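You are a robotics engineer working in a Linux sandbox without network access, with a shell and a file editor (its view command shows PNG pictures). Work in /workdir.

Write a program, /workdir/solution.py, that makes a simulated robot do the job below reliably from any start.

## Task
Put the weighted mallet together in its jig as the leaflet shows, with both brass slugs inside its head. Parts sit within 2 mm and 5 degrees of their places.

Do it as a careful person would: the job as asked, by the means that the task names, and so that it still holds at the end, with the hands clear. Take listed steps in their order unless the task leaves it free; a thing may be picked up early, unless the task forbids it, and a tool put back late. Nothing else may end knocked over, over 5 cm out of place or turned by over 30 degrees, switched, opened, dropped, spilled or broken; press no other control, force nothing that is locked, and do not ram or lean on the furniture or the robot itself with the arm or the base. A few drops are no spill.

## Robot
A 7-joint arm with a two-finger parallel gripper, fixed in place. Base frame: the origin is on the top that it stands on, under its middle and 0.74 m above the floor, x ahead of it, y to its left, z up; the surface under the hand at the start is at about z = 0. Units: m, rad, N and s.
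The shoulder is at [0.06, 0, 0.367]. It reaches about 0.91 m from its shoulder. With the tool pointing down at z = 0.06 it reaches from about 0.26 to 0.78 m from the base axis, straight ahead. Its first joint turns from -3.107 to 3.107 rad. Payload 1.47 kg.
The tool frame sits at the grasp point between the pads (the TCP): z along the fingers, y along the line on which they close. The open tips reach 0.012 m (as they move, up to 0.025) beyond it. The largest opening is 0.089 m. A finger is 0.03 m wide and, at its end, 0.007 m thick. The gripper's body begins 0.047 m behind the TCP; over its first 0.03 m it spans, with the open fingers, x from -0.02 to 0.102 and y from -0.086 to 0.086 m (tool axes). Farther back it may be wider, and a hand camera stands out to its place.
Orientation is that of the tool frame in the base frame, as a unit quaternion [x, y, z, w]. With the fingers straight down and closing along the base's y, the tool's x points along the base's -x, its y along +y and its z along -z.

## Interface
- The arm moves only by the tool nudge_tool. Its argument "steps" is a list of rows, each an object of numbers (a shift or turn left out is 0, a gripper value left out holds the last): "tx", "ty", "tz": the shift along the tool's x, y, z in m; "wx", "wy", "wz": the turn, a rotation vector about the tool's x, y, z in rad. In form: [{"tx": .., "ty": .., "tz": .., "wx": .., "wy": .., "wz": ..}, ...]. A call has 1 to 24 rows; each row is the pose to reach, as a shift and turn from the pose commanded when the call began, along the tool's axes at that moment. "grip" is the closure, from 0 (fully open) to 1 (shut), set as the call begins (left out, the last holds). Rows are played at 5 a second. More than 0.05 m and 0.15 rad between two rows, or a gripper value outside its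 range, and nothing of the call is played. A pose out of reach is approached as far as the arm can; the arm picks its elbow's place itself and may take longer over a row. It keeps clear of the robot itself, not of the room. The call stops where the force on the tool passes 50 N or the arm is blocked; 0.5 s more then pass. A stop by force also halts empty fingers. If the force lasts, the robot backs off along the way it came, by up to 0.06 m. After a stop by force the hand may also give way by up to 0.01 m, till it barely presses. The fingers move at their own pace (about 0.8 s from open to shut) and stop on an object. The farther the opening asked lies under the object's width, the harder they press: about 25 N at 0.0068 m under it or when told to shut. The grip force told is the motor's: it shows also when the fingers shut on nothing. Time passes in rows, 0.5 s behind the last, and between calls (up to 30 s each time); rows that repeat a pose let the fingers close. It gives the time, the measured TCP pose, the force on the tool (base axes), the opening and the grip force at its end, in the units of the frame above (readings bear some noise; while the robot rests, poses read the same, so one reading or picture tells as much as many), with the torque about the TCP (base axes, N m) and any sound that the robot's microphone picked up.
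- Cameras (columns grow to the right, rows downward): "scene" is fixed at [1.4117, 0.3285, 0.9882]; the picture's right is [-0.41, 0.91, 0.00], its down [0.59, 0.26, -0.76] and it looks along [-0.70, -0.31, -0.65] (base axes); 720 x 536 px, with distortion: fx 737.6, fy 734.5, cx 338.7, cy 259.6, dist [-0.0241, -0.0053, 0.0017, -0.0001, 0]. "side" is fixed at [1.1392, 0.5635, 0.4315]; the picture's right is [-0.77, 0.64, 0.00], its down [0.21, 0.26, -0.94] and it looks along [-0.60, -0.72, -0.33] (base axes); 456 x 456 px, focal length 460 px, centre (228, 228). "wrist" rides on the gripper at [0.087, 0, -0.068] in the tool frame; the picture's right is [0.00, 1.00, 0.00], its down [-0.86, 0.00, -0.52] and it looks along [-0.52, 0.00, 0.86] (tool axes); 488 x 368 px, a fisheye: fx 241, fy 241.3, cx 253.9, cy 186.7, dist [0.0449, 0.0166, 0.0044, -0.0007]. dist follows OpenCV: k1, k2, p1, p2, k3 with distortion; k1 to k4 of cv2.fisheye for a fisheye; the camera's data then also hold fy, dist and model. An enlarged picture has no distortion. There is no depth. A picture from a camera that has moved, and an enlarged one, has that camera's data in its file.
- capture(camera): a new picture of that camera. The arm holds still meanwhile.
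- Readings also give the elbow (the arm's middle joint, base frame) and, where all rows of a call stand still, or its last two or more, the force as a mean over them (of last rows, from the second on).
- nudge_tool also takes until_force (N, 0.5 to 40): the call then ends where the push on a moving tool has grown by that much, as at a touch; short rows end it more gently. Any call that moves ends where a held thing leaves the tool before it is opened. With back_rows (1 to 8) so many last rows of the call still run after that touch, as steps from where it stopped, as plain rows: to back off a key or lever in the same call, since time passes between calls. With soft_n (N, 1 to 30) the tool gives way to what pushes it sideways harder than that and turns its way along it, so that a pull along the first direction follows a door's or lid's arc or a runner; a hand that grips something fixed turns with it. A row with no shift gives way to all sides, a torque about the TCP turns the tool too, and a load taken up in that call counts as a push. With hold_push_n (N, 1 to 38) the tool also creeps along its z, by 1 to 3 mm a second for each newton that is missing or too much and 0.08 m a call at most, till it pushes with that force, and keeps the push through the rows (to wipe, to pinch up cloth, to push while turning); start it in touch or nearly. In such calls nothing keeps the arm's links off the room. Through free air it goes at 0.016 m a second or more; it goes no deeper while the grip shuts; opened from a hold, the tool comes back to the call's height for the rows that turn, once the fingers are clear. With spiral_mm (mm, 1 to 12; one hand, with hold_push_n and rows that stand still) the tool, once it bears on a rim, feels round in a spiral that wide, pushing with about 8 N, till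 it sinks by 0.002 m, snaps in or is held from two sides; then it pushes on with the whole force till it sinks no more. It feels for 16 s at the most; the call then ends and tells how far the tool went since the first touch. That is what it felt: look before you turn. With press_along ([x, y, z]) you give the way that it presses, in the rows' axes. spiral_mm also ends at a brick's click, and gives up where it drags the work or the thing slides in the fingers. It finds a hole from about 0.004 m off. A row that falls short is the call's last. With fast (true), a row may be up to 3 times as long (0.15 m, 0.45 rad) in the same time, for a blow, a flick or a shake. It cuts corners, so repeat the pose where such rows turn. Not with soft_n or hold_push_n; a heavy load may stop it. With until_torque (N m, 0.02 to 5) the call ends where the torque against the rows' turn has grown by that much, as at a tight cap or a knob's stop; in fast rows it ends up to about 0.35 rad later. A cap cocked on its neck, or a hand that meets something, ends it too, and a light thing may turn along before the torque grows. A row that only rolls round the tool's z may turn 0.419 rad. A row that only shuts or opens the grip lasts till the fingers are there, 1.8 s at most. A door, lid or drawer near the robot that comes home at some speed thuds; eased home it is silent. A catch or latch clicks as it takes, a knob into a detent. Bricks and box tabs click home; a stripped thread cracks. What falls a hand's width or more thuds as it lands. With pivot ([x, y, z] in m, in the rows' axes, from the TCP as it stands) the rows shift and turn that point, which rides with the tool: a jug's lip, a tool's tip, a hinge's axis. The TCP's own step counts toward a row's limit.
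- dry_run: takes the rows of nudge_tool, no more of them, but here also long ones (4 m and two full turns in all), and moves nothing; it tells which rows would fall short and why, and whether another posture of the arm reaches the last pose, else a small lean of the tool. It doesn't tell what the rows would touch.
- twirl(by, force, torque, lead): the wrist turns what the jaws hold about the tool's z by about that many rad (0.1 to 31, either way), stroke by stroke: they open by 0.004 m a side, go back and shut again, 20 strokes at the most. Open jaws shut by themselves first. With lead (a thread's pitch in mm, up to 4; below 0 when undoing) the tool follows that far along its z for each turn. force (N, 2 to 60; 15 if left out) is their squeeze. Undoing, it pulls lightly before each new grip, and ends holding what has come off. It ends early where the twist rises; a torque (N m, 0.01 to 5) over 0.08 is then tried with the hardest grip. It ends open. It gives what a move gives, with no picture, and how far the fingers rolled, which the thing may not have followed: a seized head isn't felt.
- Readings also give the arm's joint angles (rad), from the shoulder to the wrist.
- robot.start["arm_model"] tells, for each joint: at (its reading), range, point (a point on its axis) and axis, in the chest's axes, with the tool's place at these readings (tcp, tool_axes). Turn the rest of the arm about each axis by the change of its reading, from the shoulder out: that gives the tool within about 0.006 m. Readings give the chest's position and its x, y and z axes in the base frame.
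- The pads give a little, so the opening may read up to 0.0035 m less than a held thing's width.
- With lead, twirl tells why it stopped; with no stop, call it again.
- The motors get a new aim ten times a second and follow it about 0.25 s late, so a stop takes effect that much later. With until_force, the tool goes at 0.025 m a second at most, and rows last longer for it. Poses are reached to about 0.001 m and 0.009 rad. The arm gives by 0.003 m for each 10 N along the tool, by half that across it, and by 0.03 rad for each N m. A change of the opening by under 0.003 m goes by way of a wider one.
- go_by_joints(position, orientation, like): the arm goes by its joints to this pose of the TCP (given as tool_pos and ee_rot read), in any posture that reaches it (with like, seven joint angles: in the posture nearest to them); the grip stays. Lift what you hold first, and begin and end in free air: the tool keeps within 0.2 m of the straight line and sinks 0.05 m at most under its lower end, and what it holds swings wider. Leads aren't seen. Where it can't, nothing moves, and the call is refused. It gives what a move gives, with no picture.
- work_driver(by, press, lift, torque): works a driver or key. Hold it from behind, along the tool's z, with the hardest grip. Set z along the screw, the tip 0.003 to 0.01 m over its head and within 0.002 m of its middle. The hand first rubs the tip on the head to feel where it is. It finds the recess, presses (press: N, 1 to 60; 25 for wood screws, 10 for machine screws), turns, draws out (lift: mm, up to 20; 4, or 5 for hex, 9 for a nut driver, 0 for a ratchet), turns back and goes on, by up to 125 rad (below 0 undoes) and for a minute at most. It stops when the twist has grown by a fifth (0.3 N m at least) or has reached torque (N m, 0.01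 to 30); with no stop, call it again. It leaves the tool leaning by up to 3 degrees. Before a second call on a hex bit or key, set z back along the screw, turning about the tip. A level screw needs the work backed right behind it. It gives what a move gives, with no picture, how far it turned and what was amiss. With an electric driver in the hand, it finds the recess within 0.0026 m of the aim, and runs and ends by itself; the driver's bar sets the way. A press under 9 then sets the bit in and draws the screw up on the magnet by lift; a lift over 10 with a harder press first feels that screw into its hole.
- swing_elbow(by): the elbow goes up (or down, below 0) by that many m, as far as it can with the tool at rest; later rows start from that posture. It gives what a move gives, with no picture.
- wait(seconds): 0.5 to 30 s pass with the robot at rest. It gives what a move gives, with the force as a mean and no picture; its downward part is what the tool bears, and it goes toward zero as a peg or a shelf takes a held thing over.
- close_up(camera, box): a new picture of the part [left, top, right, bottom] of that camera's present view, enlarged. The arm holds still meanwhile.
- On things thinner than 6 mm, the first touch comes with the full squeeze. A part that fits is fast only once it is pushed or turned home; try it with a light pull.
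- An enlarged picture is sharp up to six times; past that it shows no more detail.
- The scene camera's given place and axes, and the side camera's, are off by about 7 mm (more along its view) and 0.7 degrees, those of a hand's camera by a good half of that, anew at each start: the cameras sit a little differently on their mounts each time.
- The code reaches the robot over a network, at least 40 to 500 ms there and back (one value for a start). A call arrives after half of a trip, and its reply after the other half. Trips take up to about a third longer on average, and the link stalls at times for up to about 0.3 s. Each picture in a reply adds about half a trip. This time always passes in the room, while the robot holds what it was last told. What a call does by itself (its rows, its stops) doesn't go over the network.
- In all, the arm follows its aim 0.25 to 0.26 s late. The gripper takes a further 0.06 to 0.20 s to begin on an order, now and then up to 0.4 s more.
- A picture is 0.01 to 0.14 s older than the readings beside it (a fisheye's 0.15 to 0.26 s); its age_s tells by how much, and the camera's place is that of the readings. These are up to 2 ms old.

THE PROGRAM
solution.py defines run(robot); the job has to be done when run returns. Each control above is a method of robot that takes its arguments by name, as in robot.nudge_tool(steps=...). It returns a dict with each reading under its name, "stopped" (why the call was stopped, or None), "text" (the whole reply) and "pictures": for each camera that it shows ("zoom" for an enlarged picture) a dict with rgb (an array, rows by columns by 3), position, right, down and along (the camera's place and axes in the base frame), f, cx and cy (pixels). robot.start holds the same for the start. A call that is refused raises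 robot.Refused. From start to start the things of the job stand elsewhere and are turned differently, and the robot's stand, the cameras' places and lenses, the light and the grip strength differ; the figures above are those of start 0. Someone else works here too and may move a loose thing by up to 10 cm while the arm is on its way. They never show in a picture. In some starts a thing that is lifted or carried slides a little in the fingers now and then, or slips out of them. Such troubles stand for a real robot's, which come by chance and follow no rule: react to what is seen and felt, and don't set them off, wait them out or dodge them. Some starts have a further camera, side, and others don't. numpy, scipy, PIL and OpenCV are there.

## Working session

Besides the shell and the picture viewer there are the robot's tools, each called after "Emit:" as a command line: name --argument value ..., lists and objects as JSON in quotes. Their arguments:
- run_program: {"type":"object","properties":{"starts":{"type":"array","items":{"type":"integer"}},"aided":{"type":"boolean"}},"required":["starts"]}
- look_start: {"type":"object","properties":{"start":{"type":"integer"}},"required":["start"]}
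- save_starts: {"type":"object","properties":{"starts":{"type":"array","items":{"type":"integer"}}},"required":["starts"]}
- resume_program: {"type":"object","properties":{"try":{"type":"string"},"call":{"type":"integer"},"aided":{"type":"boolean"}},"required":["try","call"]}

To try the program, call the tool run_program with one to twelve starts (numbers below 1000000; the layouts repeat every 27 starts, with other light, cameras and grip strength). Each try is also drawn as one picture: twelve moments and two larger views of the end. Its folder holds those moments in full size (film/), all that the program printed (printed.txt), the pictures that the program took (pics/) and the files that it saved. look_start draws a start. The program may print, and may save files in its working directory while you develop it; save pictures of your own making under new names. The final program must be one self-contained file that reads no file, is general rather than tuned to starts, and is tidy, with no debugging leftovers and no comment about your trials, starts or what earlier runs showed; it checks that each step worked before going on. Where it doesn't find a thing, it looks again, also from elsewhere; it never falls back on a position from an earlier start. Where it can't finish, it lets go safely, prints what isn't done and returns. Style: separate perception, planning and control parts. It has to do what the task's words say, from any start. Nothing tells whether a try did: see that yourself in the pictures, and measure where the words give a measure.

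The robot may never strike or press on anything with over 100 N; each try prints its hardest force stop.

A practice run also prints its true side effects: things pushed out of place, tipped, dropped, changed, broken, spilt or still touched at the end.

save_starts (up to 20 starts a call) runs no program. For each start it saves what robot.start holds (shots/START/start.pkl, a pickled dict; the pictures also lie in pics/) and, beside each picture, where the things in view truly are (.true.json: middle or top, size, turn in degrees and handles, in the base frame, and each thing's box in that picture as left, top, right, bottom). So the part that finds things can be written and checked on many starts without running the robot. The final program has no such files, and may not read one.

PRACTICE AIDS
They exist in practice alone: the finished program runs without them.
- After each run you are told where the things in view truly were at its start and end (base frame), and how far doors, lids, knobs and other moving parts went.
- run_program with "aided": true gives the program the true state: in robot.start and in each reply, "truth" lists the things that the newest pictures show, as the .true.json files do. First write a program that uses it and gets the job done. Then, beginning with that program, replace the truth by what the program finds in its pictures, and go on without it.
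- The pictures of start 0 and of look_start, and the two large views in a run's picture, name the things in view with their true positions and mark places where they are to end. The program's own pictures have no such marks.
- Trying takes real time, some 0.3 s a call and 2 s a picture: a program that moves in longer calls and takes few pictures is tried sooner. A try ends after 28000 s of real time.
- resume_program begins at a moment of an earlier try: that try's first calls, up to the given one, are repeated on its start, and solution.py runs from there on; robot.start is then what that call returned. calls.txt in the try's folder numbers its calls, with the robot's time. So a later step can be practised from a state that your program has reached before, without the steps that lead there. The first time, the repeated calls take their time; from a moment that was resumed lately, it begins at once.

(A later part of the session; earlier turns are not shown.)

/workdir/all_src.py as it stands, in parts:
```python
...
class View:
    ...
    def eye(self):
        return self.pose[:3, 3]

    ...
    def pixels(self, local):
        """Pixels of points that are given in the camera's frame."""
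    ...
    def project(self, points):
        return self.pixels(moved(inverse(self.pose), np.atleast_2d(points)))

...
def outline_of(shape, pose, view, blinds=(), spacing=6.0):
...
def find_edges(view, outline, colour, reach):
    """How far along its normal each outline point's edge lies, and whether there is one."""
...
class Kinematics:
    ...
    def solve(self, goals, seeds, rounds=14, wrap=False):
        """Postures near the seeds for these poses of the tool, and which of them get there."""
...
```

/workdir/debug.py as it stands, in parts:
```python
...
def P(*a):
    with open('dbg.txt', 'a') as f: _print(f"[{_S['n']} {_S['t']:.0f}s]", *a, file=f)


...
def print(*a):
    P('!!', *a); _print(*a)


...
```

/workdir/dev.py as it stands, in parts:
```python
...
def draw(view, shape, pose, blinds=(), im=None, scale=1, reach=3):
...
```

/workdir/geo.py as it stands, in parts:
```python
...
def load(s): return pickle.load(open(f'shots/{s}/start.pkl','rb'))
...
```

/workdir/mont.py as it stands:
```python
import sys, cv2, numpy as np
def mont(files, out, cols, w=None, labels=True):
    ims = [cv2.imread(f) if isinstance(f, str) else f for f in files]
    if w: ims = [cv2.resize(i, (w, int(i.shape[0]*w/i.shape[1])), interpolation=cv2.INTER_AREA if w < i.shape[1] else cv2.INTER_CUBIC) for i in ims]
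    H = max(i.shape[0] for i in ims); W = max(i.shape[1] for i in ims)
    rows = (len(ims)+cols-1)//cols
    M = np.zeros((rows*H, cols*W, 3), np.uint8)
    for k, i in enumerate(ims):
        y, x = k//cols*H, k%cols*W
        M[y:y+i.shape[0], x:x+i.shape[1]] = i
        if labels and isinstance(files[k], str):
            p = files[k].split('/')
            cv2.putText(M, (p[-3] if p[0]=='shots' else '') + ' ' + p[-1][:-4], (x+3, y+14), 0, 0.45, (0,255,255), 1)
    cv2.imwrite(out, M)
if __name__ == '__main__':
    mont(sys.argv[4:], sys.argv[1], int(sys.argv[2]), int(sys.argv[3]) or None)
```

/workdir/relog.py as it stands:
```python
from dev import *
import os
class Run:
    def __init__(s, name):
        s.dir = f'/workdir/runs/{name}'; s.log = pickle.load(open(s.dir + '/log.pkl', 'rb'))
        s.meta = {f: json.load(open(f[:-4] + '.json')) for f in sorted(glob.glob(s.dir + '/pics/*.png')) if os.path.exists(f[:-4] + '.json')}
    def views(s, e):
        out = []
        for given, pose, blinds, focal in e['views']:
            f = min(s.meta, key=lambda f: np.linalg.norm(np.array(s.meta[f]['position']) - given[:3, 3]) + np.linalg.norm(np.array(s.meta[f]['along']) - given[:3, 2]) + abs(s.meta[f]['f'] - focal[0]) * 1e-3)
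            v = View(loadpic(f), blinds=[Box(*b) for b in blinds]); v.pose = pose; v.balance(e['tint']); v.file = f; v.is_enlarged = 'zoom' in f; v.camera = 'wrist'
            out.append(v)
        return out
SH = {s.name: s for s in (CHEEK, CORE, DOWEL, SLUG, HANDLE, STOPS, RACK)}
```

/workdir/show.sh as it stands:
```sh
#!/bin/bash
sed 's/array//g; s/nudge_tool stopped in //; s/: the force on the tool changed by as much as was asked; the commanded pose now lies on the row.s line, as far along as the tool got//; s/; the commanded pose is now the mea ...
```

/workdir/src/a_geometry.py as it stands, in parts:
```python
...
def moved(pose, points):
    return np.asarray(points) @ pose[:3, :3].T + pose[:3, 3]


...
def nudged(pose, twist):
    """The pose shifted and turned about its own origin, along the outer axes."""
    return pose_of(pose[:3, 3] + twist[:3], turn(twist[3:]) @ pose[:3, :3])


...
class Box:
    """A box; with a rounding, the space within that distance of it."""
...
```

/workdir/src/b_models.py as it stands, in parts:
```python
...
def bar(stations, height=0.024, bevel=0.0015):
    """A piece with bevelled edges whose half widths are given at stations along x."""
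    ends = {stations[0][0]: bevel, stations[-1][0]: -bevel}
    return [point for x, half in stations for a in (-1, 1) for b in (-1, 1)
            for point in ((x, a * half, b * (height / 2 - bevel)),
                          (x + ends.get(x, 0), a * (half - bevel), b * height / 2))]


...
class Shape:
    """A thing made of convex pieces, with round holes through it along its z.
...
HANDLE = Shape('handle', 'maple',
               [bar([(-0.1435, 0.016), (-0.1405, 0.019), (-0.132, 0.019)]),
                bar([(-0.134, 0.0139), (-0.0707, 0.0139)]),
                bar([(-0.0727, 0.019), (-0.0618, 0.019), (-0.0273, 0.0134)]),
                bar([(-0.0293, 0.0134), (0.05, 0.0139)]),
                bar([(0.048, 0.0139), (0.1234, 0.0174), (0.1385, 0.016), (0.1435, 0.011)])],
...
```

```bash
cd /workdir; cat dev.py; ./show.sh 013_start1 150 | tail -75
```

```text
import glob, json, pickle, sys, time
SRC = ''.join(open(f).read() + '\n\n' for f in sorted(glob.glob('/workdir/src/*.py')))
exec(compile(SRC, '/workdir/all_src.py', 'exec')); open('/workdir/all_src.py', 'w').write(SRC)
from geo import loadpic, load
from mont import mont
np.set_printoptions(precision=4, suppress=True, linewidth=200)
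def draw(view, shape, pose, blinds=(), im=None, scale=1, reach=3):
    if im is None: im = cv2.resize(view.rgb[:,:,::-1].astype(np.uint8), None, fx=scale, fy=scale, interpolation=cv2.INTER_CUBIC)
    o = outline_of(shape, pose, view, blinds)
    if not len(o.points): return im
    off, found = find_edges(view, o, shape.colour, reach)
    for p, d, f in zip(o.pixels, off, found):
        cv2.circle(im, tuple(int(round(c)) for c in ((p+0.5)*scale-0.5)*4), 4, (0,255,0) if f and abs(d) < 1.5 else (0,0,255), -1, cv2.LINE_AA, 2)
    return im
289 366s release at 101.6 1. 39.1 F 0.8 -0.5 0.1
293 370s seated handle False sup 0.96 n 258 2.5 -0.9 -0.4 -0. 1.5 -0.8
293 370s !! handle: the handle is not seen to be home
298 373s seated handle False sup 0.97 n 201 2.6 -1.2 -0. -0. -0. -1.5
303 378s seated handle False sup 1.00 n 191 2.2 -1.1 0.2 -0.1 -0.3 -0.2
306 382s suspects wrist handle 0.379 0.201 0.56 0.553 0.571 0.187 -0.115 0.188
319 397s fallen handle True sup 0.97 n 298 jig 99.7 1.3 40.3 tilt 1 e 0.7 -0.8 0.3 true tilt 0 cpu 5.6
324 411s scan wrist cpu 0.1 +handle0.421 0.223 e 0.7 -0.8 0.3
325 411s measure True sup 0.83 n 258 e 1.8 -0.3 0.3
331 420s take handle True tilt 1 w 27.4 cost 0.1 
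335 422s held sup 0.99 n 215 -1.7 -0.1 0.8 -2.1 e -0.7 -0.1 -0.8
339 424s held sup 1.00 n 214 -0.2 0. -0.2 2.3 e 0.2 -0.1 -0.6 -1.6 -38.2 -1.1 39.8
341 430s stop row 18 F -0.7 -0.3 0.5
343 430s held sup 1.00 n 203 -1.4 0.1 0.8 -5. e -2. 0.4 -1.2
343 430s release at 101.5 0.1 38.8 F -0.7 -0.3 0.5
347 435s seated handle False sup 0.98 n 255 2.5 -0.3 -0.3 0. 1.9 -2.4
347 435s !! handle: the handle is not seen to be home
352 438s seated handle False sup 0.97 n 203 2.9 -0.6 -0. 0.2 0.2 -1.8
357 443s seated handle False sup 1.00 n 196 2.6 -0.4 0.2 -0.1 -0.6 -0.3
360 448s suspects wrist handle 0.378 0.201 0.561 0.553 0.57 0.187 -0.115 0.187
373 463s fallen handle True sup 0.98 n 305 jig 99.4 0.9 40.3 tilt 2 e 0. -0.3 0.3 true tilt 0 cpu 5.5
378 477s scan wrist cpu 0.0 +handle0.421 0.224 e 0. -0.3 0.3
379 477s measure True sup 0.83 n 257 e 0.9 0.5 0.3
385 486s take handle True tilt 2 w 27.8 cost 0.1 
389 488s held sup 0.96 n 221 -1.5 0.1 0.5 0.2 e -0.5 -0.6 -0.6
393 490s held sup 1.00 n 224 -0.5 -0.2 0. -2.2 e -0.3 0.1 -0.4 -1.2 -38. -1. 39.6
395 494s stop row 8 F -0.4 0.1 -2.3
399 496s held sup 0.99 n 228 -0.1 -0. -0.4 48.2 e -0.6 -0.4 -0.7 -1.3 -38. -1.1 39.7
401 500s stop row 7 F 0.2 0.6 -1.6
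405 503s held sup 0.98 n 231 -0.5 0.1 -0.6 40.1 e -0.4 0.2 -0.5 -1.2 -37.9 -1. 39.8
407 507s stop row 11 F -0.6 -0.3 1.4
411 510s held sup 0.99 n 239 -1.2 0. -1.2 111.6 e -1. -0.4 -0.4 -1.6 -38.2 -1.5 39.8
413 514s stop row 10 F 0.6 -0.1 1.9
417 516s held sup 0.95 n 254 -1.6 0.1 -0.4 115.4 e -1.8 0.1 -0.8 -1.6 -38. -1.3 40. 
419 521s stop row 10 F 0.2 1.2 0.9
423 524s refit sup 0.13
423 524s held sup 0.07 n 154 None -1.6 -38. -1.3 40. 
425 530s stop row 11 F -1.4 -0.7 0.3
426 531s !! handle: the handle does not go in
431 536s held sup 0.96 n 253 0.7 -0.2 0. -52.7 e -1.7 0.1 -0.4
435 538s held sup 0.96 n 251 0.3 0.1 -0.1 1.4 e -0.8 -0.2 -0.3 -1.3 -38. -1.3 39.8
437 542s stop row 10 F 0.9 0.7 0.4
441 545s held sup 0.98 n 270 -1.1 -0.1 -0.5 105.6 e -1.8 -0.5 -0.4 -1.6 -38.1 -1.6 39.6
443 549s stop row 9 F -0.5 1.0 -2.3
447 551s refit sup 0.11
447 551s held sup 0.11 n 146 None -1.6 -38.1 -1.6 39.6
449 557s stop row 11 F 0.2 0.0 -1.7
453 560s refit sup 0.14
453 560s held sup 0.12 n 121 None -1.6 -38.1 -1.6 39.6
457 568s held sup 0.98 n 214 -1.2 -0. 0.3 4.4 e -2. -0.6 -0.2
457 568s release at 102.5 0.1 39.8 F 0.2 0.6 0.1
461 571s seated handle False sup 1.00 n 233 2.2 -0.1 -0.7 -0. 3.4 -0.8
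461 571s !! handle: the handle is not seen to be home
466 575s seated handle False sup 0.97 n 235 2.9 -0.2 -0.1 -0. 1.2 0.3
471 580s seated handle False sup 1.00 n 197 2.3 -0.1 0.1 -0. -0.7 1.1
474 583s suspects wrist handle 0.378 0.202 0.56 0.553 0.57 0.187 -0.12 0.183
487 598s fallen handle True sup 0.95 n 303 jig 99.5 0.5 40.1 tilt 1 e 1. -0.9 0.1 true tilt 0 cpu 5.0
492 612s scan wrist cpu 0.1 +handle0.421 0.224 e 1. -0.9 0.1
493 612s measure True sup 0.83 n 258 e 1.8 -0.3 0.1
499 620s take handle True tilt 1 w 27.6 cost 0.1 
503 623s held sup 1.00 n 220 -1.7 -0.2 0.4 1.8 e -0.6 -0.1 -0.7
507 625s held sup 1.00 n 223 0.2 -0. 0.5 -0.3 e -0.6 0. -0.4 -1.7 -38.3 -1.6 38.7
511 631s held sup 0.99 n 220 -1.4 -0.1 0.6 -1.8 e -1.1 -0.2 -1.1
511 631s release at 102.6 0.7 38.9 F 0.9 0.4 0. 
515 634s seated handle True sup 0.93 n 259 1.5 -0.8 -0.3 0.1 1.6 -1.1
520 640s measure True sup 0.99 n 423 e -0.2 -0.1 -0. 
526 651s take cheek True tilt 20 w 56.2 cost 1.0 
531 657s held sup 0.85 n 367 0.6 -0.7 0.3 -2. e 0.9 -0.9 0.4
535 659s held sup 0.92 n 369 -0.1 0.3 0.5 2.6 e 0.3 -0.5 0.1
539 664s refit sup 0.79
539 664s held sup 0.79 n 259 -0.1 -0.2 -0.1 -2.4 e 0.6 -0.8 0.1
539 664s release at -0.2 0.2 60.1 F -0.3 -0.4 1.8
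543 668s seated cheek True sup 0.84 n 328 -0.2 -0.5 -0.4 3.7 3.6 1.9
546 674s !! The mallet is put together.
546 674s end real 770 cpu 81
```

```bash
cd /workdir && cat measure.py | head -80; ls runs; ls runs/013_start1 ; python3 -c "
from relog import *
r=Run('013_start1')
for e in r.log:
    if e['shape']=='handle': print(e['tag'], e['n'], len(e['views']), [ (t['centre'], t.get('turn'), t.get('tilt')) for t in e['truth'] if 'handle' in t['name']])
print([t for t in r.log[-1]['truth']])
"
```

```text
from dev import *
P0 = dict(top=12, sh=9, sx=28.5, sy=63, st=10, ly=44, sxs=12, bev=2, bevz=3, hx=18, hy=38.5, hr=5.3, cr=5.3, cb=9.5, cx=18, cw=56, cl=125, ct=16, kw=56, kl=48, kt=24, dr=5, db=1.2, dl=56,
          rx0=225, rx1=250, ry=30, rz=28, px0=-55, px1=265, py=85, h0=-143.5, h1=-131, h2=-73, h3=-61, h4=-27, h5=50, h6=124, h7=139, h8=143.5, wc=19, wn=14, w4=14, w5=14, w6=17.5, w7=16, w8=10, hb=1, ox=0.8, oy=0.8, sr=9, sb=1, sl=23)
def shapes(P):
    p = {k: v/1000 for k, v in P.items()}; g = type('o', (), p)
    pieces = []
    z0, z1 = g.top, g.top+g.sh
    for a in (-1, 1):
        for b in (-1, 1):
            prof = [(0, z0), (g.st, z0), (g.st, z1), (g.bev, z1), (0, z1-g.bevz)]
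            pieces.append([(a*(g.sx+u), b*y, z) for u, z in prof for y in (g.ly, g.sy+g.st)])
            pieces.append([(a*x, b*(g.sy+u), z) for u, z in prof for x in (g.sxs, g.sx)])
    pieces.append(block((g.rx0, -g.ry, z0), (g.rx1, g.ry, g.rz)))
    return dict(jig=Shape('jig', 'blue', pieces), plate=Shape('plate', 'grey', [block((g.px0, -g.py, 0), (g.px1, g.py, g.top))]),
      cheek=Shape('cheek', 'walnut', [block((-g.cw/2,-g.cl/2,0), (g.cw/2,g.cl/2,g.ct))], [(a*g.hx, b*g.hy, g.hr) for a in (-1,1) for b in (-1,1)], None, g.oy),
      core=Shape('core', 'red', [block((-g.kw/2,-g.kl/2,0), (g.kw/2,g.kl/2,g.kt))], [(-g.cx,0,g.cr),(g.cx,0,g.cr),(0,0,g.cb)], None, g.ox),
      handle=Shape('handle', 'maple', [np.array(bar(st, 0.024, g.hb)) + [0,0,0.012] for st in ([(g.h0,g.wc-.003),(g.h0+.003,g.wc),(g.h1,g.wc)], [(g.h1-.002,g.wn),(g.h2+.002,g.wn)], [(g.h2,g.wc),(g.h3,g.wc),(g.h4,g.w4)], [(g.h4-.002,g.w4),(g.h5+.002,g.w5)], [(g.h5,g.w5),(g.h6,g.w6),(g.h7,g.w7),(g.h8,g.w8)])]),
      dowel=Shape('dowel', 'maple', [rod(g.dr, g.dl, g.db) + [0,0,0.005+g.dl/2]]), slug=Shape('slug', 'brass', [rod(g.sr, g.sl, g.sb) + [0,0,g.sl/2]]))
MOUNT = pose_of((0.087, 0, -0.068), Rotation.from_matrix(np.array([[0,1,0],[-.856,0,-.517],[-.517,0,.856]]).T).as_matrix())
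def mk(p):
    v = View(p, bench_tint=np.array([-0.07,-0.08], np.float32))
    tool = v.pose @ inverse(MOUNT)
    v.blinds = [Box.between((-.02, s*.04, -.06), (.02, s*.062, .017)).at(tool) for s in (-1,1)]
    return v
L4 = pickle.load(open('runs/004_start0/log.pkl','rb'))
obs = [(mk(e['pic']), ['jig','plate']) for e in L4[:12]]
z = lambda n: mk(loadpic(f'runs/005_start0/pics/{n}_zoom.png'))
obs += [(z(n), ['jig','plate']) for n in '003 014 022 032 041 046 005 006 007 008 016 017 025 026 027 035 036'.split()]
obs += [(z(n), ['cheek','plate']) for n in '051 056 061'.split()] + [(z(n), ['core']) for n in '066 071 076'.split()] + [(z(n), ['dowel','slug']) for n in '096 101 105'.split()]
L7 = pickle.load(open('runs/007_start0/log.pkl','rb'))
obs += [(mk(L7[i]['pic']), ['handle']) for i in (0,1,2,3,4,6)]
poses = dict(jig=[0.5204,-0.1744,np.pi], handle=[0.789,-0.350,140*DEG], cheek=[0.536,-0.022,62*DEG], core=[0.736,0.088,-143*DEG], dowel=[0.172,-0.246,0], slug=[0.216,-0.29,0])
keys = list(P0); names = list(poses)
x = np.r_[np.zeros(8), np.array([np.array(poses[n])*1000 for n in names]).ravel(), [P0[k] for k in keys], np.zeros(6*len(obs))]
x0 = x.copy(); x[:6] = [-1.77,-.9,7.3,1.9,-6.5,-.9]; nP = 8+3*len(names)
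sig = np.r_[[5]*3, [8]*3, .5, .5, [30]*3*len(names), [0.05 if k in ('cl','ct','kt','dl','h0','h8') else 10 for k in keys], ([0.25]*3+[1.0]*3)*len(obs)]
c0 = np.array([v.centre for v,_ in obs])
def unpack(x):
    S = shapes(dict(zip(keys, x[nP:nP+len(keys)])))
    W = {n: flat_pose(x[8+3*i]/1e3, x[9+3*i]/1e3, 0, x[10+3*i]/1e3) for i, n in enumerate(names)}; W['plate'] = W['jig']
    C = nudged(np.eye(4), x[:6]/1e3)
    for i, (v, _) in enumerate(obs):
        v.pose = v.given_pose @ C @ nudged(np.eye(4), x[nP+len(keys)+6*i:][:6]/1e3); v.centre = c0[i] + x[6:8]
    return S, W
if __name__ == '__main__':
  for it, reach in enumerate([3,2,1.5,1,1,1,.6,.6]):
    S, W = unpack(x); data = []
    for v, ns in obs:
        for n in ns:
            o = outline_of(S[n], W[n], v, S['cheek'].boxes_at(W['cheek']) if n=='plate' else ())
            if not len(o.points): continue
            win = int(np.clip(reach*1e-3*v.focal[0]/0.17, 2, 70))
            off, f = find_edges(v, o, S[n].colour, win)
            data.append((v, n, o.links[f], o.pixels[f]+off[f,None]*o.normals[f], o.normals[f], max(.3*win, .7)))
    def res(x):
        S, W = unpack(x); r = []
        for v, n, l, px, nr, sc in data:
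            c = S[n].corners; a, b = c[l[:,0].astype(int)], c[l[:,1].astype(int)]
            r.append(((v.project(moved(W[n], a+(b-a)*l[:,2:]))-px)*nr).sum(1)/sc if len(l) else [])
        return np.concatenate(r)
    r0 = res(x); nG = nP+len(keys); J = np.zeros((len(r0), len(x)))
    for k in range(nG): d = x.copy(); d[k] += .01; J[:,k] = (res(d)-r0)/.01
    own = np.concatenate([np.full(len(d[2]), [id(v) for v,_ in obs].index(id(d[0]))) for d in data])
    for k in range(6):
        d = x.copy(); d[nG+k::6] += .01; J[np.arange(len(r0)), nG+6*own+k] = (res(d)-r0)/.01
    st = np.zeros(len(x))
    for _ in range(8):
        w = 1/(1+(r0+J@st)**2)**1.5/4
        st = -np.linalg.solve((J.T*w)@J+np.diag(1/sig**2), (J.T*w)@r0+(x-x0)/sig**2)
    x = x+st
  print('median px', np.median(np.abs(res(x)))*.7, 'mount', x[:8]); print({n: x[8+3*i:11+3*i].round(2).tolist() for i,n in enumerate(names)})
  print({k: round(float(v),2) for k, v in zip(keys, x[nP:])}); E = x[nG:].reshape(-1,6); print('per view', E[:18].std(0))
  S, W = unpack(x); pickle.dump(x, open('v/x.pkl','wb'))
  ims = []
  for v, ns in [obs[i] for i in (16,30,32,33,36,38,39,40,41,43)]:
    im = None
    for n in ns: im = draw(v, S[n], W[n], im=im)
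    ims.append(im)
  mont(ims, 'v/a.png', 5, 380)
002_start0
003_start0
004_start0
005_start0
006_start0
007_start0
008_start0
009_start0
010_start0
010_start1
011_start0
011_start1
011_start5
012_start5
013_start0
013_start1
013_start2
calls.txt
dbg.txt
film
film.png
log.pkl
pics
printed.txt
solution.py
measure 264 2 [([0.754, 0.14, 0.012], None, 0)]
held 275 2 [([0.418, 0.225, 0.094], None, 0)]
held 279 2 [([0.418, 0.223, 0.071], None, 0)]
held 285 2 [([0.42, 0.224, 0.072], None, 2)]
held 289 2 [([0.42, 0.224, 0.04], None, 0)]
seated 293 2 [([0.42, 0.224, 0.04], None, 0)]
seated 298 2 [([0.42, 0.224, 0.04], None, 0)]
seated 303 2 [([0.42, 0.224, 0.04], None, 0)]
fallen 319 3 [([0.42, 0.224, 0.04], None, 0)]
measure 325 2 [([0.42, 0.224, 0.04], None, 0)]
held 335 2 [([0.417, 0.225, 0.094], None, 0)]
held 339 2 [([0.418, 0.223, 0.071], None, 0)]
held 343 2 [([0.421, 0.224, 0.04], None, 0)]
seated 347 2 [([0.421, 0.224, 0.04], None, 0)]
seated 352 2 [([0.421, 0.224, 0.04], None, 0)]
seated 357 2 [([0.421, 0.224, 0.04], None, 0)]
fallen 373 3 [([0.421, 0.224, 0.04], None, 0)]
measure 379 2 [([0.421, 0.224, 0.04], None, 0)]
held 389 2 [([0.417, 0.225, 0.094], None, 1)]
held 393 2 [([0.418, 0.224, 0.071], None, 0)]
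held 399 2 [([0.419, 0.224, 0.071], None, 3)]
held 405 2 [([0.42, 0.224, 0.071], None, 2)]
held 411 2 [([0.419, 0.224, 0.071], None, 6)]
held 417 2 [([0.421, 0.224, 0.071], None, 7)]
held 423 2 [([0.42, 0.224, 0.071], None, 6)]
held 431 2 [([0.42, 0.225, 0.094], None, 3)]
held 435 2 [([0.419, 0.224, 0.07], None, 0)]
held 441 2 [([0.421, 0.224, 0.071], None, 6)]
held 447 2 [([0.42, 0.224, 0.071], None, 6)]
held 453 2 [([0.421, 0.224, 0.072], None, 6)]
held 457 2 [([0.42, 0.225, 0.04], None, 0)]
seated 461 2 [([0.42, 0.225, 0.04], None, 0)]
seated 466 2 [([0.42, 0.225, 0.04], None, 0)]
seated 471 2 [([0.42, 0.225, 0.04], None, 0)]
fallen 487 3 [([0.42, 0.225, 0.04], None, 0)]
measure 493 2 [([0.42, 0.225, 0.04], None, 0)]
held 503 2 [([0.417, 0.225, 0.094], None, 1)]
held 507 2 [([0.421, 0.224, 0.07], None, 1)]
held 511 2 [([0.419, 0.224, 0.04], None, 0)]
seated 515 2 [([0.419, 0.224, 0.04], None, 0)]
[{'name': 'mallet cheek', 'centre': [0.52, 0.225, 0.02], 'size': [0.056, 0.125, 0.016], 'yaw': 0.0, 'tilt': 0, 'foot_top_z': [0.012, 0.028]}, {'name': 'mallet cheek', 'centre': [0.52, 0.224, 0.06], 'size': [0.056, 0.125, 0.016], 'yaw': -180.0, 'tilt': 0, 'foot_top_z': [0.052, 0.068]}, {'name': 'mallet core', 'centre': [0.52, 0.186, 0.04], 'size': [0.056, 0.048, 0.024], 'yaw': 0.0, 'tilt': 0, 'foot_top_z': [0.028, 0.052]}, {'name': 'brass slug', 'centre': [0.521, 0.263, 0.04], 'size': [0.018, 0.018, 0.023], 'yaw': 8.0, 'tilt': 0, 'foot_top_z': [0.028, 0.051]}, {'name': 'mallet core', 'centre': [0.52, 0.263, 0.04], 'size': [0.056, 0.048, 0.024], 'yaw': -180.0, 'tilt': 0, 'foot_top_z': [0.028, 0.052]}, {'name': 'brass slug', 'centre': [0.521, 0.185, 0.04], 'size': [0.018, 0.018, 0.023], 'yaw': -32.0, 'tilt': 0, 'foot_top_z': [0.028, 0.051]}, {'name': 'maple dowel', 'centre': [0.539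, 0.263, 0.04], 'size': [0.01, 0.01, 0.056], 'yaw': 169.0, 'tilt': 1, 'foot_top_z': [0.012, 0.068]}, {'name': 'maple dowel', 'centre': [0.502, 0.263, 0.04], 'size': [0.01, 0.01, 0.056], 'yaw': 169.0, 'tilt': 1, 'foot_top_z': [0.012, 0.068]}, {'name': 'maple dowel', 'centre': [0.539, 0.186, 0.04], 'size': [0.01, 0.01, 0.056], 'yaw': 146.0, 'tilt': 1, 'foot_top_z': [0.012, 0.068]}, {'name': 'maple dowel', 'centre': [0.502, 0.186, 0.04], 'size': [0.01, 0.01, 0.056], 'yaw': 146.0, 'tilt': 1, 'foot_top_z': [0.012, 0.068]}, {'name': 'mallet handle', 'centre': [0.419, 0.224, 0.04], 'size': [0.287, 0.038, 0.024], 'yaw': -180.0, 'tilt': 0, 'foot_top_z': [0.028, 0.052]}, {'name': 'mallet leaflet', 'centre': [0.423, -0.039, 0.133], 'size': [0.42, 0.193, 0.265], 'yaw': 178.0, 'tilt': 0, 'foot_top_z': [0.0, 0.265]}, {'name': 'dowel rack', 'centre': [0.258, 0.401, 0.011], 'size': [0.17, 0.044, 0.022], 'yaw': -159.0, 'tilt': 0, 'foot_top_z': [0.0, 0.022]}]
```

```bash
cd /workdir && ls start0 start0/pics; python3 -c "
import json
d=json.load(open('start0/pics/000_scene.json')); print(d)
import glob
f=glob.glob('shots/0/**/*scene*.true.json',recursive=True)+glob.glob('pics/**/*.true.json',recursive=True); print(f[:3]); 
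for t in json.load(open(f[0])): print(t)
" | cut -c1-400
```

```text
start0:
pics

start0/pics:
000_scene.json
000_scene.png
000_side.json
000_side.png
000_wrist.json
000_wrist.png
{'position': [1.4117, 0.3285, 0.9882], 'right': [-0.4052, 0.9142, 0.0], 'down': [0.5915, 0.2622, -0.7625], 'along': [-0.6971, -0.309, -0.647], 'f': 737.6, 'cx': 338.7, 'cy': 259.6, 'fy': 734.5, 'dist': [-0.0241, -0.0053, 0.0017, -0.0001, 0], 'model': 'radial', 'age_s': 0.087}
['shots/0/pics/000_scene.true.json']
time_s
things
```

View /workdir/start0/pics/000_scene.png

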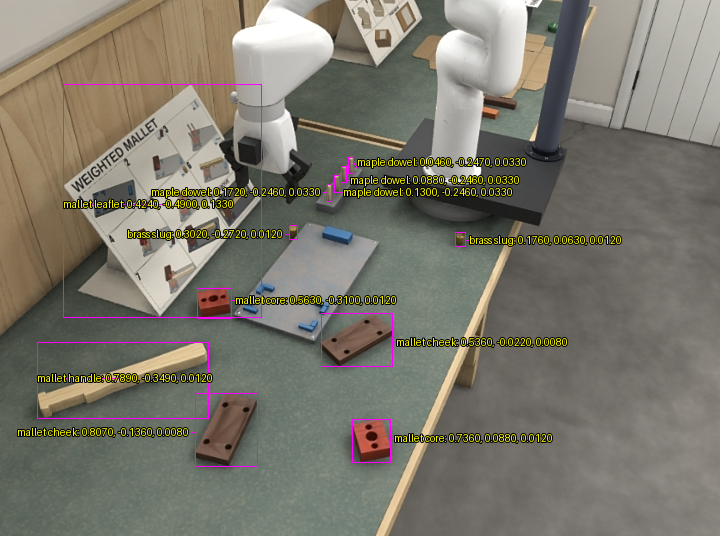

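```bash
cd /workdir && cat > t_hfit.py <<'E'
from relog import *
P0 = dict(hb=1.5, h0=-143.5, h0b=-140.5, h1=-132, h2=-72.7, h3=-61.8, h4=-27.3, h5=50, h6=123.4, h7=138.5, h8=143.5, w0=16, wc=19, wn=13.9, wd=19, w4=13.4, w5=13.9, w6=17.4, w7=16, w8=11)
def shape(P):
    g = type('o', (), {k: v/1000 for k, v in P.items()})
    return Shape('handle', 'maple', [bar(st, 0.024, g.hb) for st in ([(g.h0,g.w0),(g.h0b,g.wc),(g.h1,g.wc)], [(g.h1-.002,g.wn),(g.h2+.002,g.wn)], [(g.h2,g.wd),(g.h3,g.wd),(g.h4,g.w4)], [(g.h4-.002,g.w4),(g.h5+.002,g.w5)], [(g.h5,g.w5),(g.h6,g.w6),(g.h7,g.w7),(g.h8,g.w8)])])
ents = []
for name in ('013_start1', '013_start2'):
    r = Run(name)
    for e in r.log:
        if e['shape'] == 'handle' and e['tag'] in ('measure', 'seated', 'fallen'):
            ents.append((name, e, r.views(e), [Box(*b) for b in e['world']]))
print([(n[-1], e['tag'], e['n']) for n, e, _, _ in ents])
ims = []
for name, e, vs, bl in ents[:1] + ents[1:4] + ents[-1:]:
    v = vs[0]; im = draw(v, HANDLE, e['pose'], [] if e['tag']=='measure' else bl, scale=2); ims.append(im)
mont(ims, 'v/a.png', 3, 660)
E
python3 t_hfit.py
```

```text
[('1', 'measure', 264), ('1', 'seated', 293), ('1', 'seated', 298), ('1', 'seated', 303), ('1', 'fallen', 319), ('1', 'measure', 325), ('1', 'seated', 347), ('1', 'seated', 352), ('1', 'seated', 357), ('1', 'fallen', 373), ('1', 'measure', 379), ('1', 'seated', 461), ('1', 'seated', 466), ('1', 'seated', 471), ('1', 'fallen', 487), ('1', 'measure', 493), ('1', 'seated', 515), ('2', 'measure', 389), ('2', 'seated', 418), ('2', 'seated', 423), ('2', 'seated', 428), ('2', 'fallen', 444), ('2', 'measure', 450), ('2', 'seated', 490)]
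```

View /workdir/v/a.png

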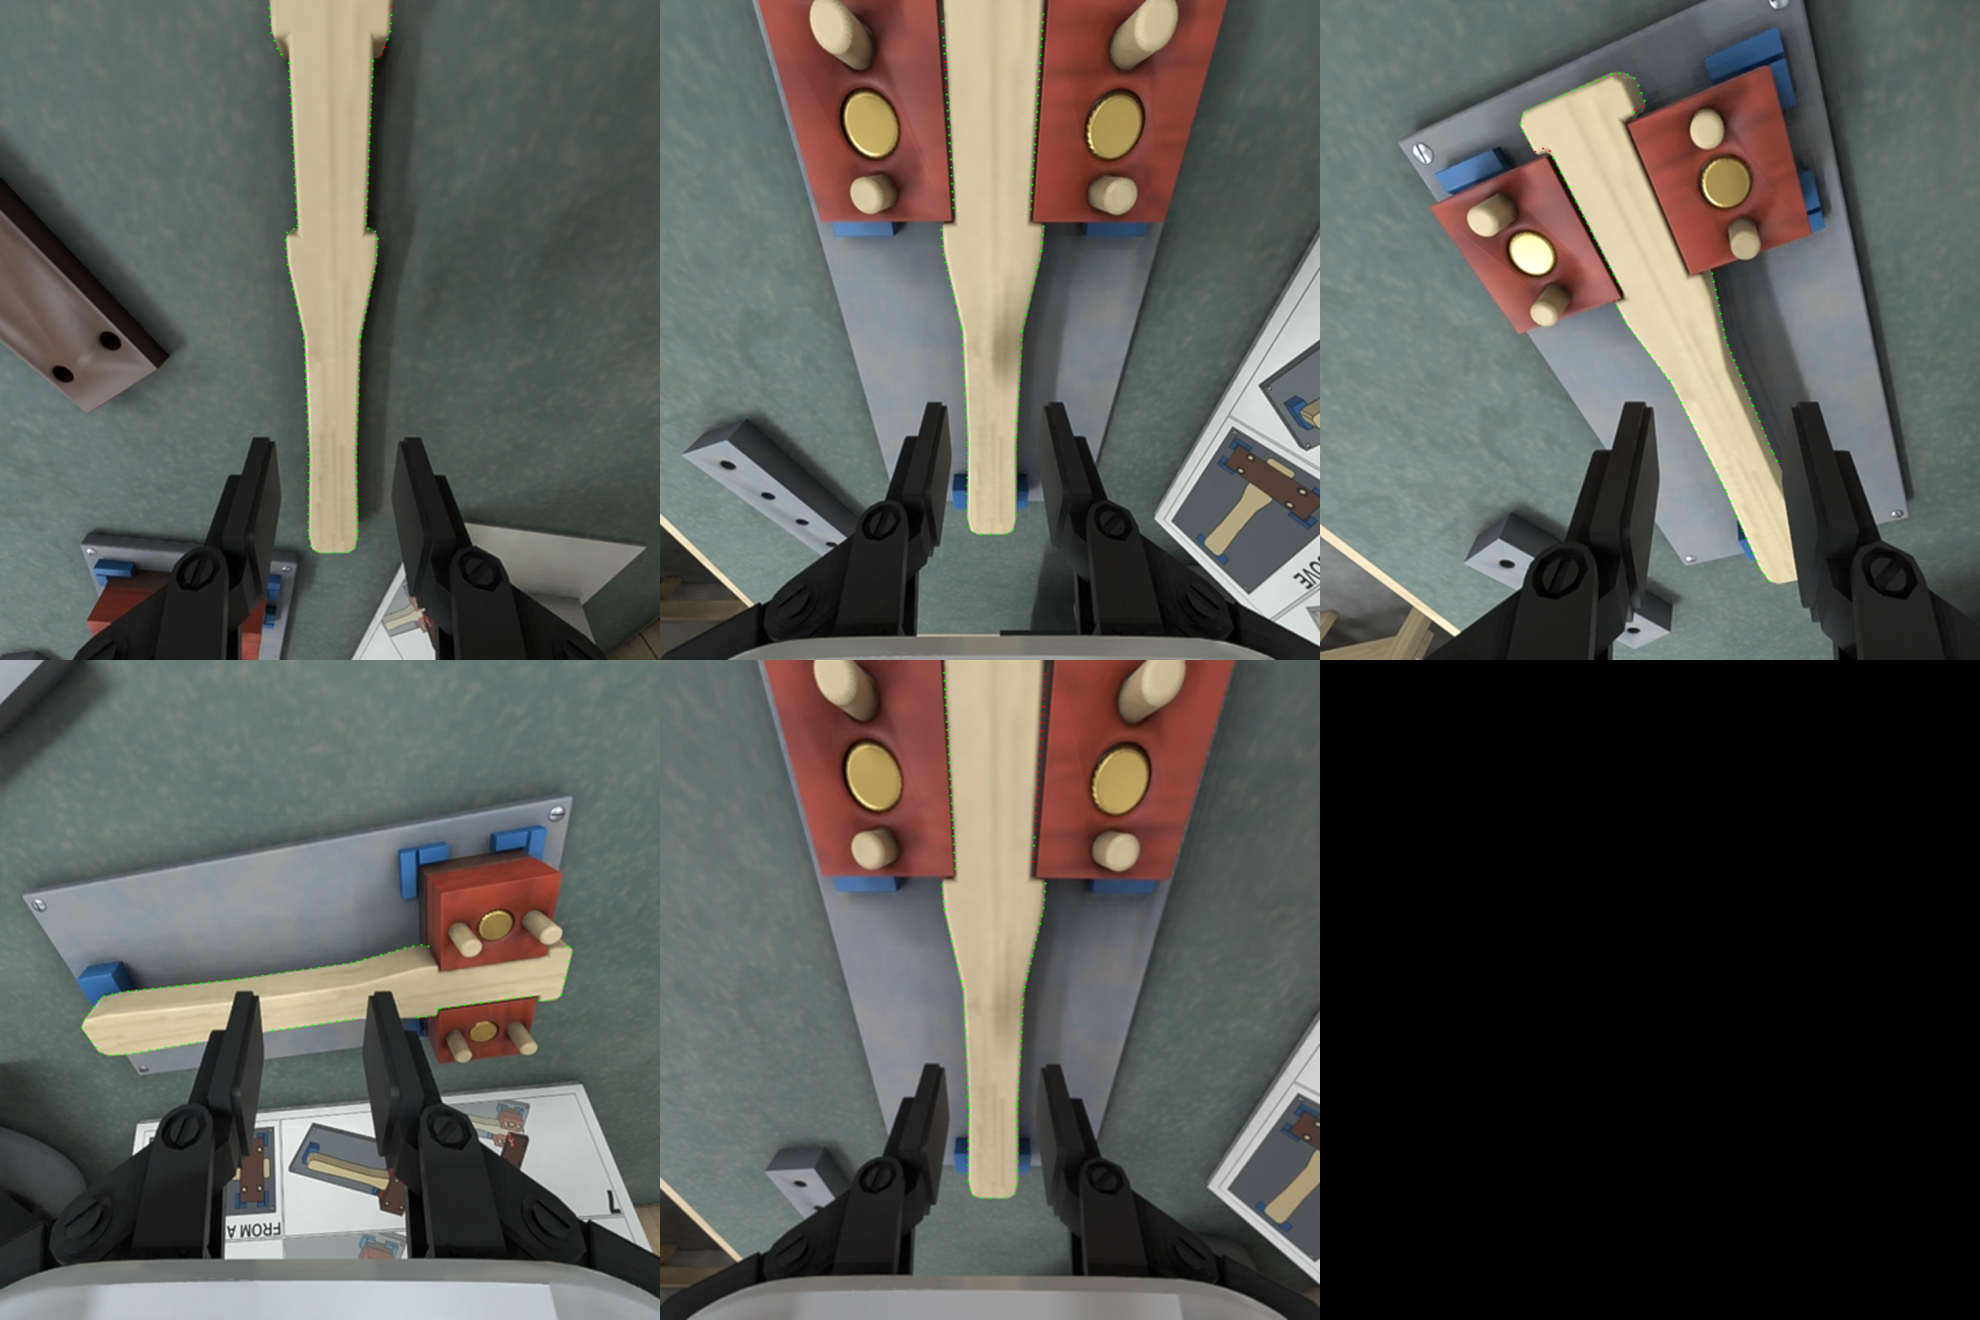

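```bash
cd /workdir && cat > t_hfit.py <<'E'
from relog import *
P0 = dict(hb=1.5, h0=-143.5, h0b=-140.5, h1=-132, h2=-72, h3=-61.8, h4=-27.3, h5=50, h6=123.4, h7=138.5, h8=143.5, w0=16, wc=19, wn=13.9, wd=19, w4=13.4, w5=13.9, w6=17.4, w7=16, w8=11, eb=1)
def bar2(stations, bevel, eb, height=0.024):
    ends = {stations[0][0]: eb, stations[-1][0]: -eb}
    return [point for x, half in stations for a in (-1, 1) for b in (-1, 1)
            for point in ((x, a * half, b * (height / 2 - bevel)), (x + ends.get(x, 0), a * (half - bevel), b * height / 2))]
def shape(P):
    g = type('o', (), {k: v/1000 for k, v in P.items()})
    return Shape('handle', 'maple', [bar2(st, g.hb, g.eb) for st in ([(g.h0,g.w0),(g.h0b,g.wc),(g.h1,g.wc)], [(g.h1-.004,g.wn),(g.h2+.004,g.wn)], [(g.h2,g.wd),(g.h3,g.wd),(g.h4,g.w4)], [(g.h4-.002,g.w4),(g.h5+.002,g.w5)], [(g.h5,g.w5),(g.h6,g.w6),(g.h7,g.w7),(g.h8,g.w8)])])
ents = []
for name in ('013_start1', '013_start2'):
    r = Run(name)
    for e in r.log:
        if e['shape'] == 'handle' and (e['tag'] in ('measure', 'fallen') or e['tag'] == 'held' and e['n'] in (275, 279, 335, 389, 393, 503, 507)):
            ents.append((name, e, r.views(e), [Box(*b) for b in e['world'] if not (np.linalg.norm(b[0][:2,3]-e['pose'][:2,3]) < .15 and abs(b[1][2]-.012) < 1e-4 and b[1][1] < .0195)]))
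print([(n[-1], e['tag'], e['n']) for n, e, _, _ in ents])
keys = list(P0); nK = len(keys)
obs = [(i, v, bl) for i, (_, e, vs, bl) in enumerate(ents) for v in vs]
base = [v.pose.copy() for _, v, _ in obs]
x = np.r_[[P0[k] for k in keys], np.zeros(6*len(ents)), np.zeros(6*len(obs))]; x0 = x.copy()
sig = np.r_[[0.05 if k in ('h0','h8') else 5 for k in keys], np.concatenate([[3,3,.3,2,2,20] if e['tag']!='held' else [3,3,2,5,20,10] for _,e,_,_ in ents]), ([0.3]*3+[1.0]*3)*len(obs)]
def unpack(x):
    W = [nudged(e['pose'], x[nK+6*i:][:6]/1e3) for i, (_, e, _, _) in enumerate(ents)]
    for j, (_, v, _) in enumerate(obs): v.pose = base[j] @ nudged(np.eye(4), x[nK+6*len(ents)+6*j:][:6]/1e3)
    return shape(dict(zip(keys, x))), W
for reach in [2, 1.5, 1.5, 1, 1, .7]:
    S, W = unpack(x); data = []
    for i, v, bl in obs:
        o = outline_of(S, W[i], v, bl, spacing=2.5)
        win = int(np.clip(reach*1e-3*v.focal[0]/0.17, 2, 70))
        off, f = find_edges(v, o, 'maple', win)
        data.append((v, i, o.links[f], o.pixels[f]+off[f,None]*o.normals[f], o.normals[f], max(.3*win, .7)))
    def res(x):
        S, W = unpack(x); r = []
        for v, n, l, px, nr, sc in data:
            c = S.corners; a, b = c[l[:,0].astype(int)], c[l[:,1].astype(int)]
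            r.append(((v.project(moved(W[n], a+(b-a)*l[:,2:]))-px)*nr).sum(1)/sc if len(l) else [])
        return np.concatenate(r)
    r0 = res(x); J = np.zeros((len(r0), len(x)))
    for k in range(nK): d = x.copy(); d[k] += .01; J[:,k] = (res(d)-r0)/.01
    ent = np.concatenate([np.full(len(d[2]), d[1]) for d in data]); ob = np.concatenate([np.full(len(d[2]), j) for j, d in enumerate(data)]); nG = nK+6*len(ents)
    for k in range(6):
        d = x.copy(); d[nK+k:nG:6] += .01; J[np.arange(len(r0)), nK+6*ent+k] = (res(d)-r0)/.01
        d = x.copy(); d[nG+k::6] += .01; J[np.arange(len(r0)), nG+6*ob+k] = (res(d)-r0)/.01
    st = np.zeros(len(x))
    for _ in range(8):
        w = 1/(1+(r0+J@st)**2)**1.5/6
        H = (J.T*w)@J+np.diag(1/sig**2)
        st = -np.linalg.solve(H, (J.T*w)@r0+(x-x0)/sig**2)
    x = x+st
print('median px', np.median(np.abs(res(x)))*.7); sd = np.sqrt(np.diag(np.linalg.inv(H)))
print({k: (round(float(v),2), round(float(s),2)) for k, v, s in zip(keys, x, sd)})
S, W = unpack(x)
for i, (n, e, _, _) in enumerate(ents):
    t = [t['centre'] for t in e['truth'] if 'handle' in t['name']][0]
    print(n[-1], e['tag'], e['n'], 'change', (W[i][:3,:3].T @ x[nK+6*i:][:3]).round(1), 'err', (W[i][:3,:3].T @ (W[i][:3,3]-t)*1e3).round(1))
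ims = []
for i, v, bl in obs:
    if ents[i][1]['tag'] != 'fallen' and v.is_enlarged and len(ims) < 6:
        im = draw(v, S, W[i], bl, scale=5); p = (v.project(moved(W[i], (-.08,0,.012)))[0]*5).astype(int)
        ims.append(im[max(p[1]-400,0):p[1]+400, max(p[0]-400,0):p[0]+400])
mont(ims, 'v/a.png', 3, 500)
E
python3 t_hfit.py
```

```text
[('1', 'measure', 264), ('1', 'held', 275), ('1', 'held', 279), ('1', 'fallen', 319), ('1', 'measure', 325), ('1', 'held', 335), ('1', 'fallen', 373), ('1', 'measure', 379), ('1', 'held', 389), ('1', 'held', 393), ('1', 'fallen', 487), ('1', 'measure', 493), ('1', 'held', 503), ('1', 'held', 507), ('2', 'measure', 389), ('2', 'fallen', 444), ('2', 'measure', 450)]
median px 0.09730061677217804
{'hb': (1.24, 0.09), 'h0': (-143.49, 0.05), 'h0b': (-140.38, 0.64), 'h1': (-132.05, 0.38), 'h2': (-71.37, 0.29), 'h3': (-61.68, 0.43), 'h4': (-26.71, 0.48), 'h5': (45.46, 1.57), 'h6': (123.56, 1.52), 'h7': (138.34, 0.59), 'h8': (143.49, 0.05), 'w0': (16.25, 0.41), 'wc': (18.76, 0.11), 'wn': (13.66, 0.03), 'wd': (18.69, 0.05), 'w4': (13.3, 0.05), 'w5': (13.74, 0.07), 'w6': (17.29, 0.09), 'w7': (15.82, 0.25), 'w8': (10.87, 0.45), 'eb': (1.62, 0.41)}
1 measure 264 change [-0.2 -0.   0.1] err [0.3 0.  0.1]
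1 held 275 change [-1.5 -0.   0.8] err [-1.5  0.1 -0. ]
1 held 279 change [-1.5 -0.   0.8] err [-1.2 -0.3  0.2]
1 fallen 319 change [-0.  -0.1 -0.1] err [-0.8  0.7  0.2]
1 measure 325 change [ 0.9 -0.  -0.2] err [-0.8  0.3  0. ]
1 held 335 change [-1.4 -0.   0.7] err [-0.7  0.1 -0.1]
1 fallen 373 change [-0.1 -0.  -0. ] err [-0.1  0.3  0.3]
1 measure 379 change [ 0.9 -0.  -0.2] err [-0.  -0.5  0. ]
1 held 389 change [-1.4 -0.1  0.7] err [-0.9  0.5  0.1]
1 held 393 change [-1.6  0.   0.8] err [-1.2 -0.1  0.4]
1 fallen 487 change [-0. -0.  0.] err [-1.   0.9  0.1]
1 measure 493 change [ 1.  -0.  -0.2] err [-0.8  0.3 -0.1]
1 held 503 change [-1.6 -0.   0.8] err [-1.   0.1  0. ]
1 held 507 change [-1.6 -0.   0.8] err [-1.  -0.   0.4]
2 measure 389 change [-0.1 -0.   0.2] err [ 0.7 -0.3  0.2]
2 fallen 444 change [-0.   0.   0.1] err [ 0.1 -0.7  0.1]
2 measure 450 change [ 0.3 -0.  -0. ] err [ 0.6 -0.9 -0. ]
```

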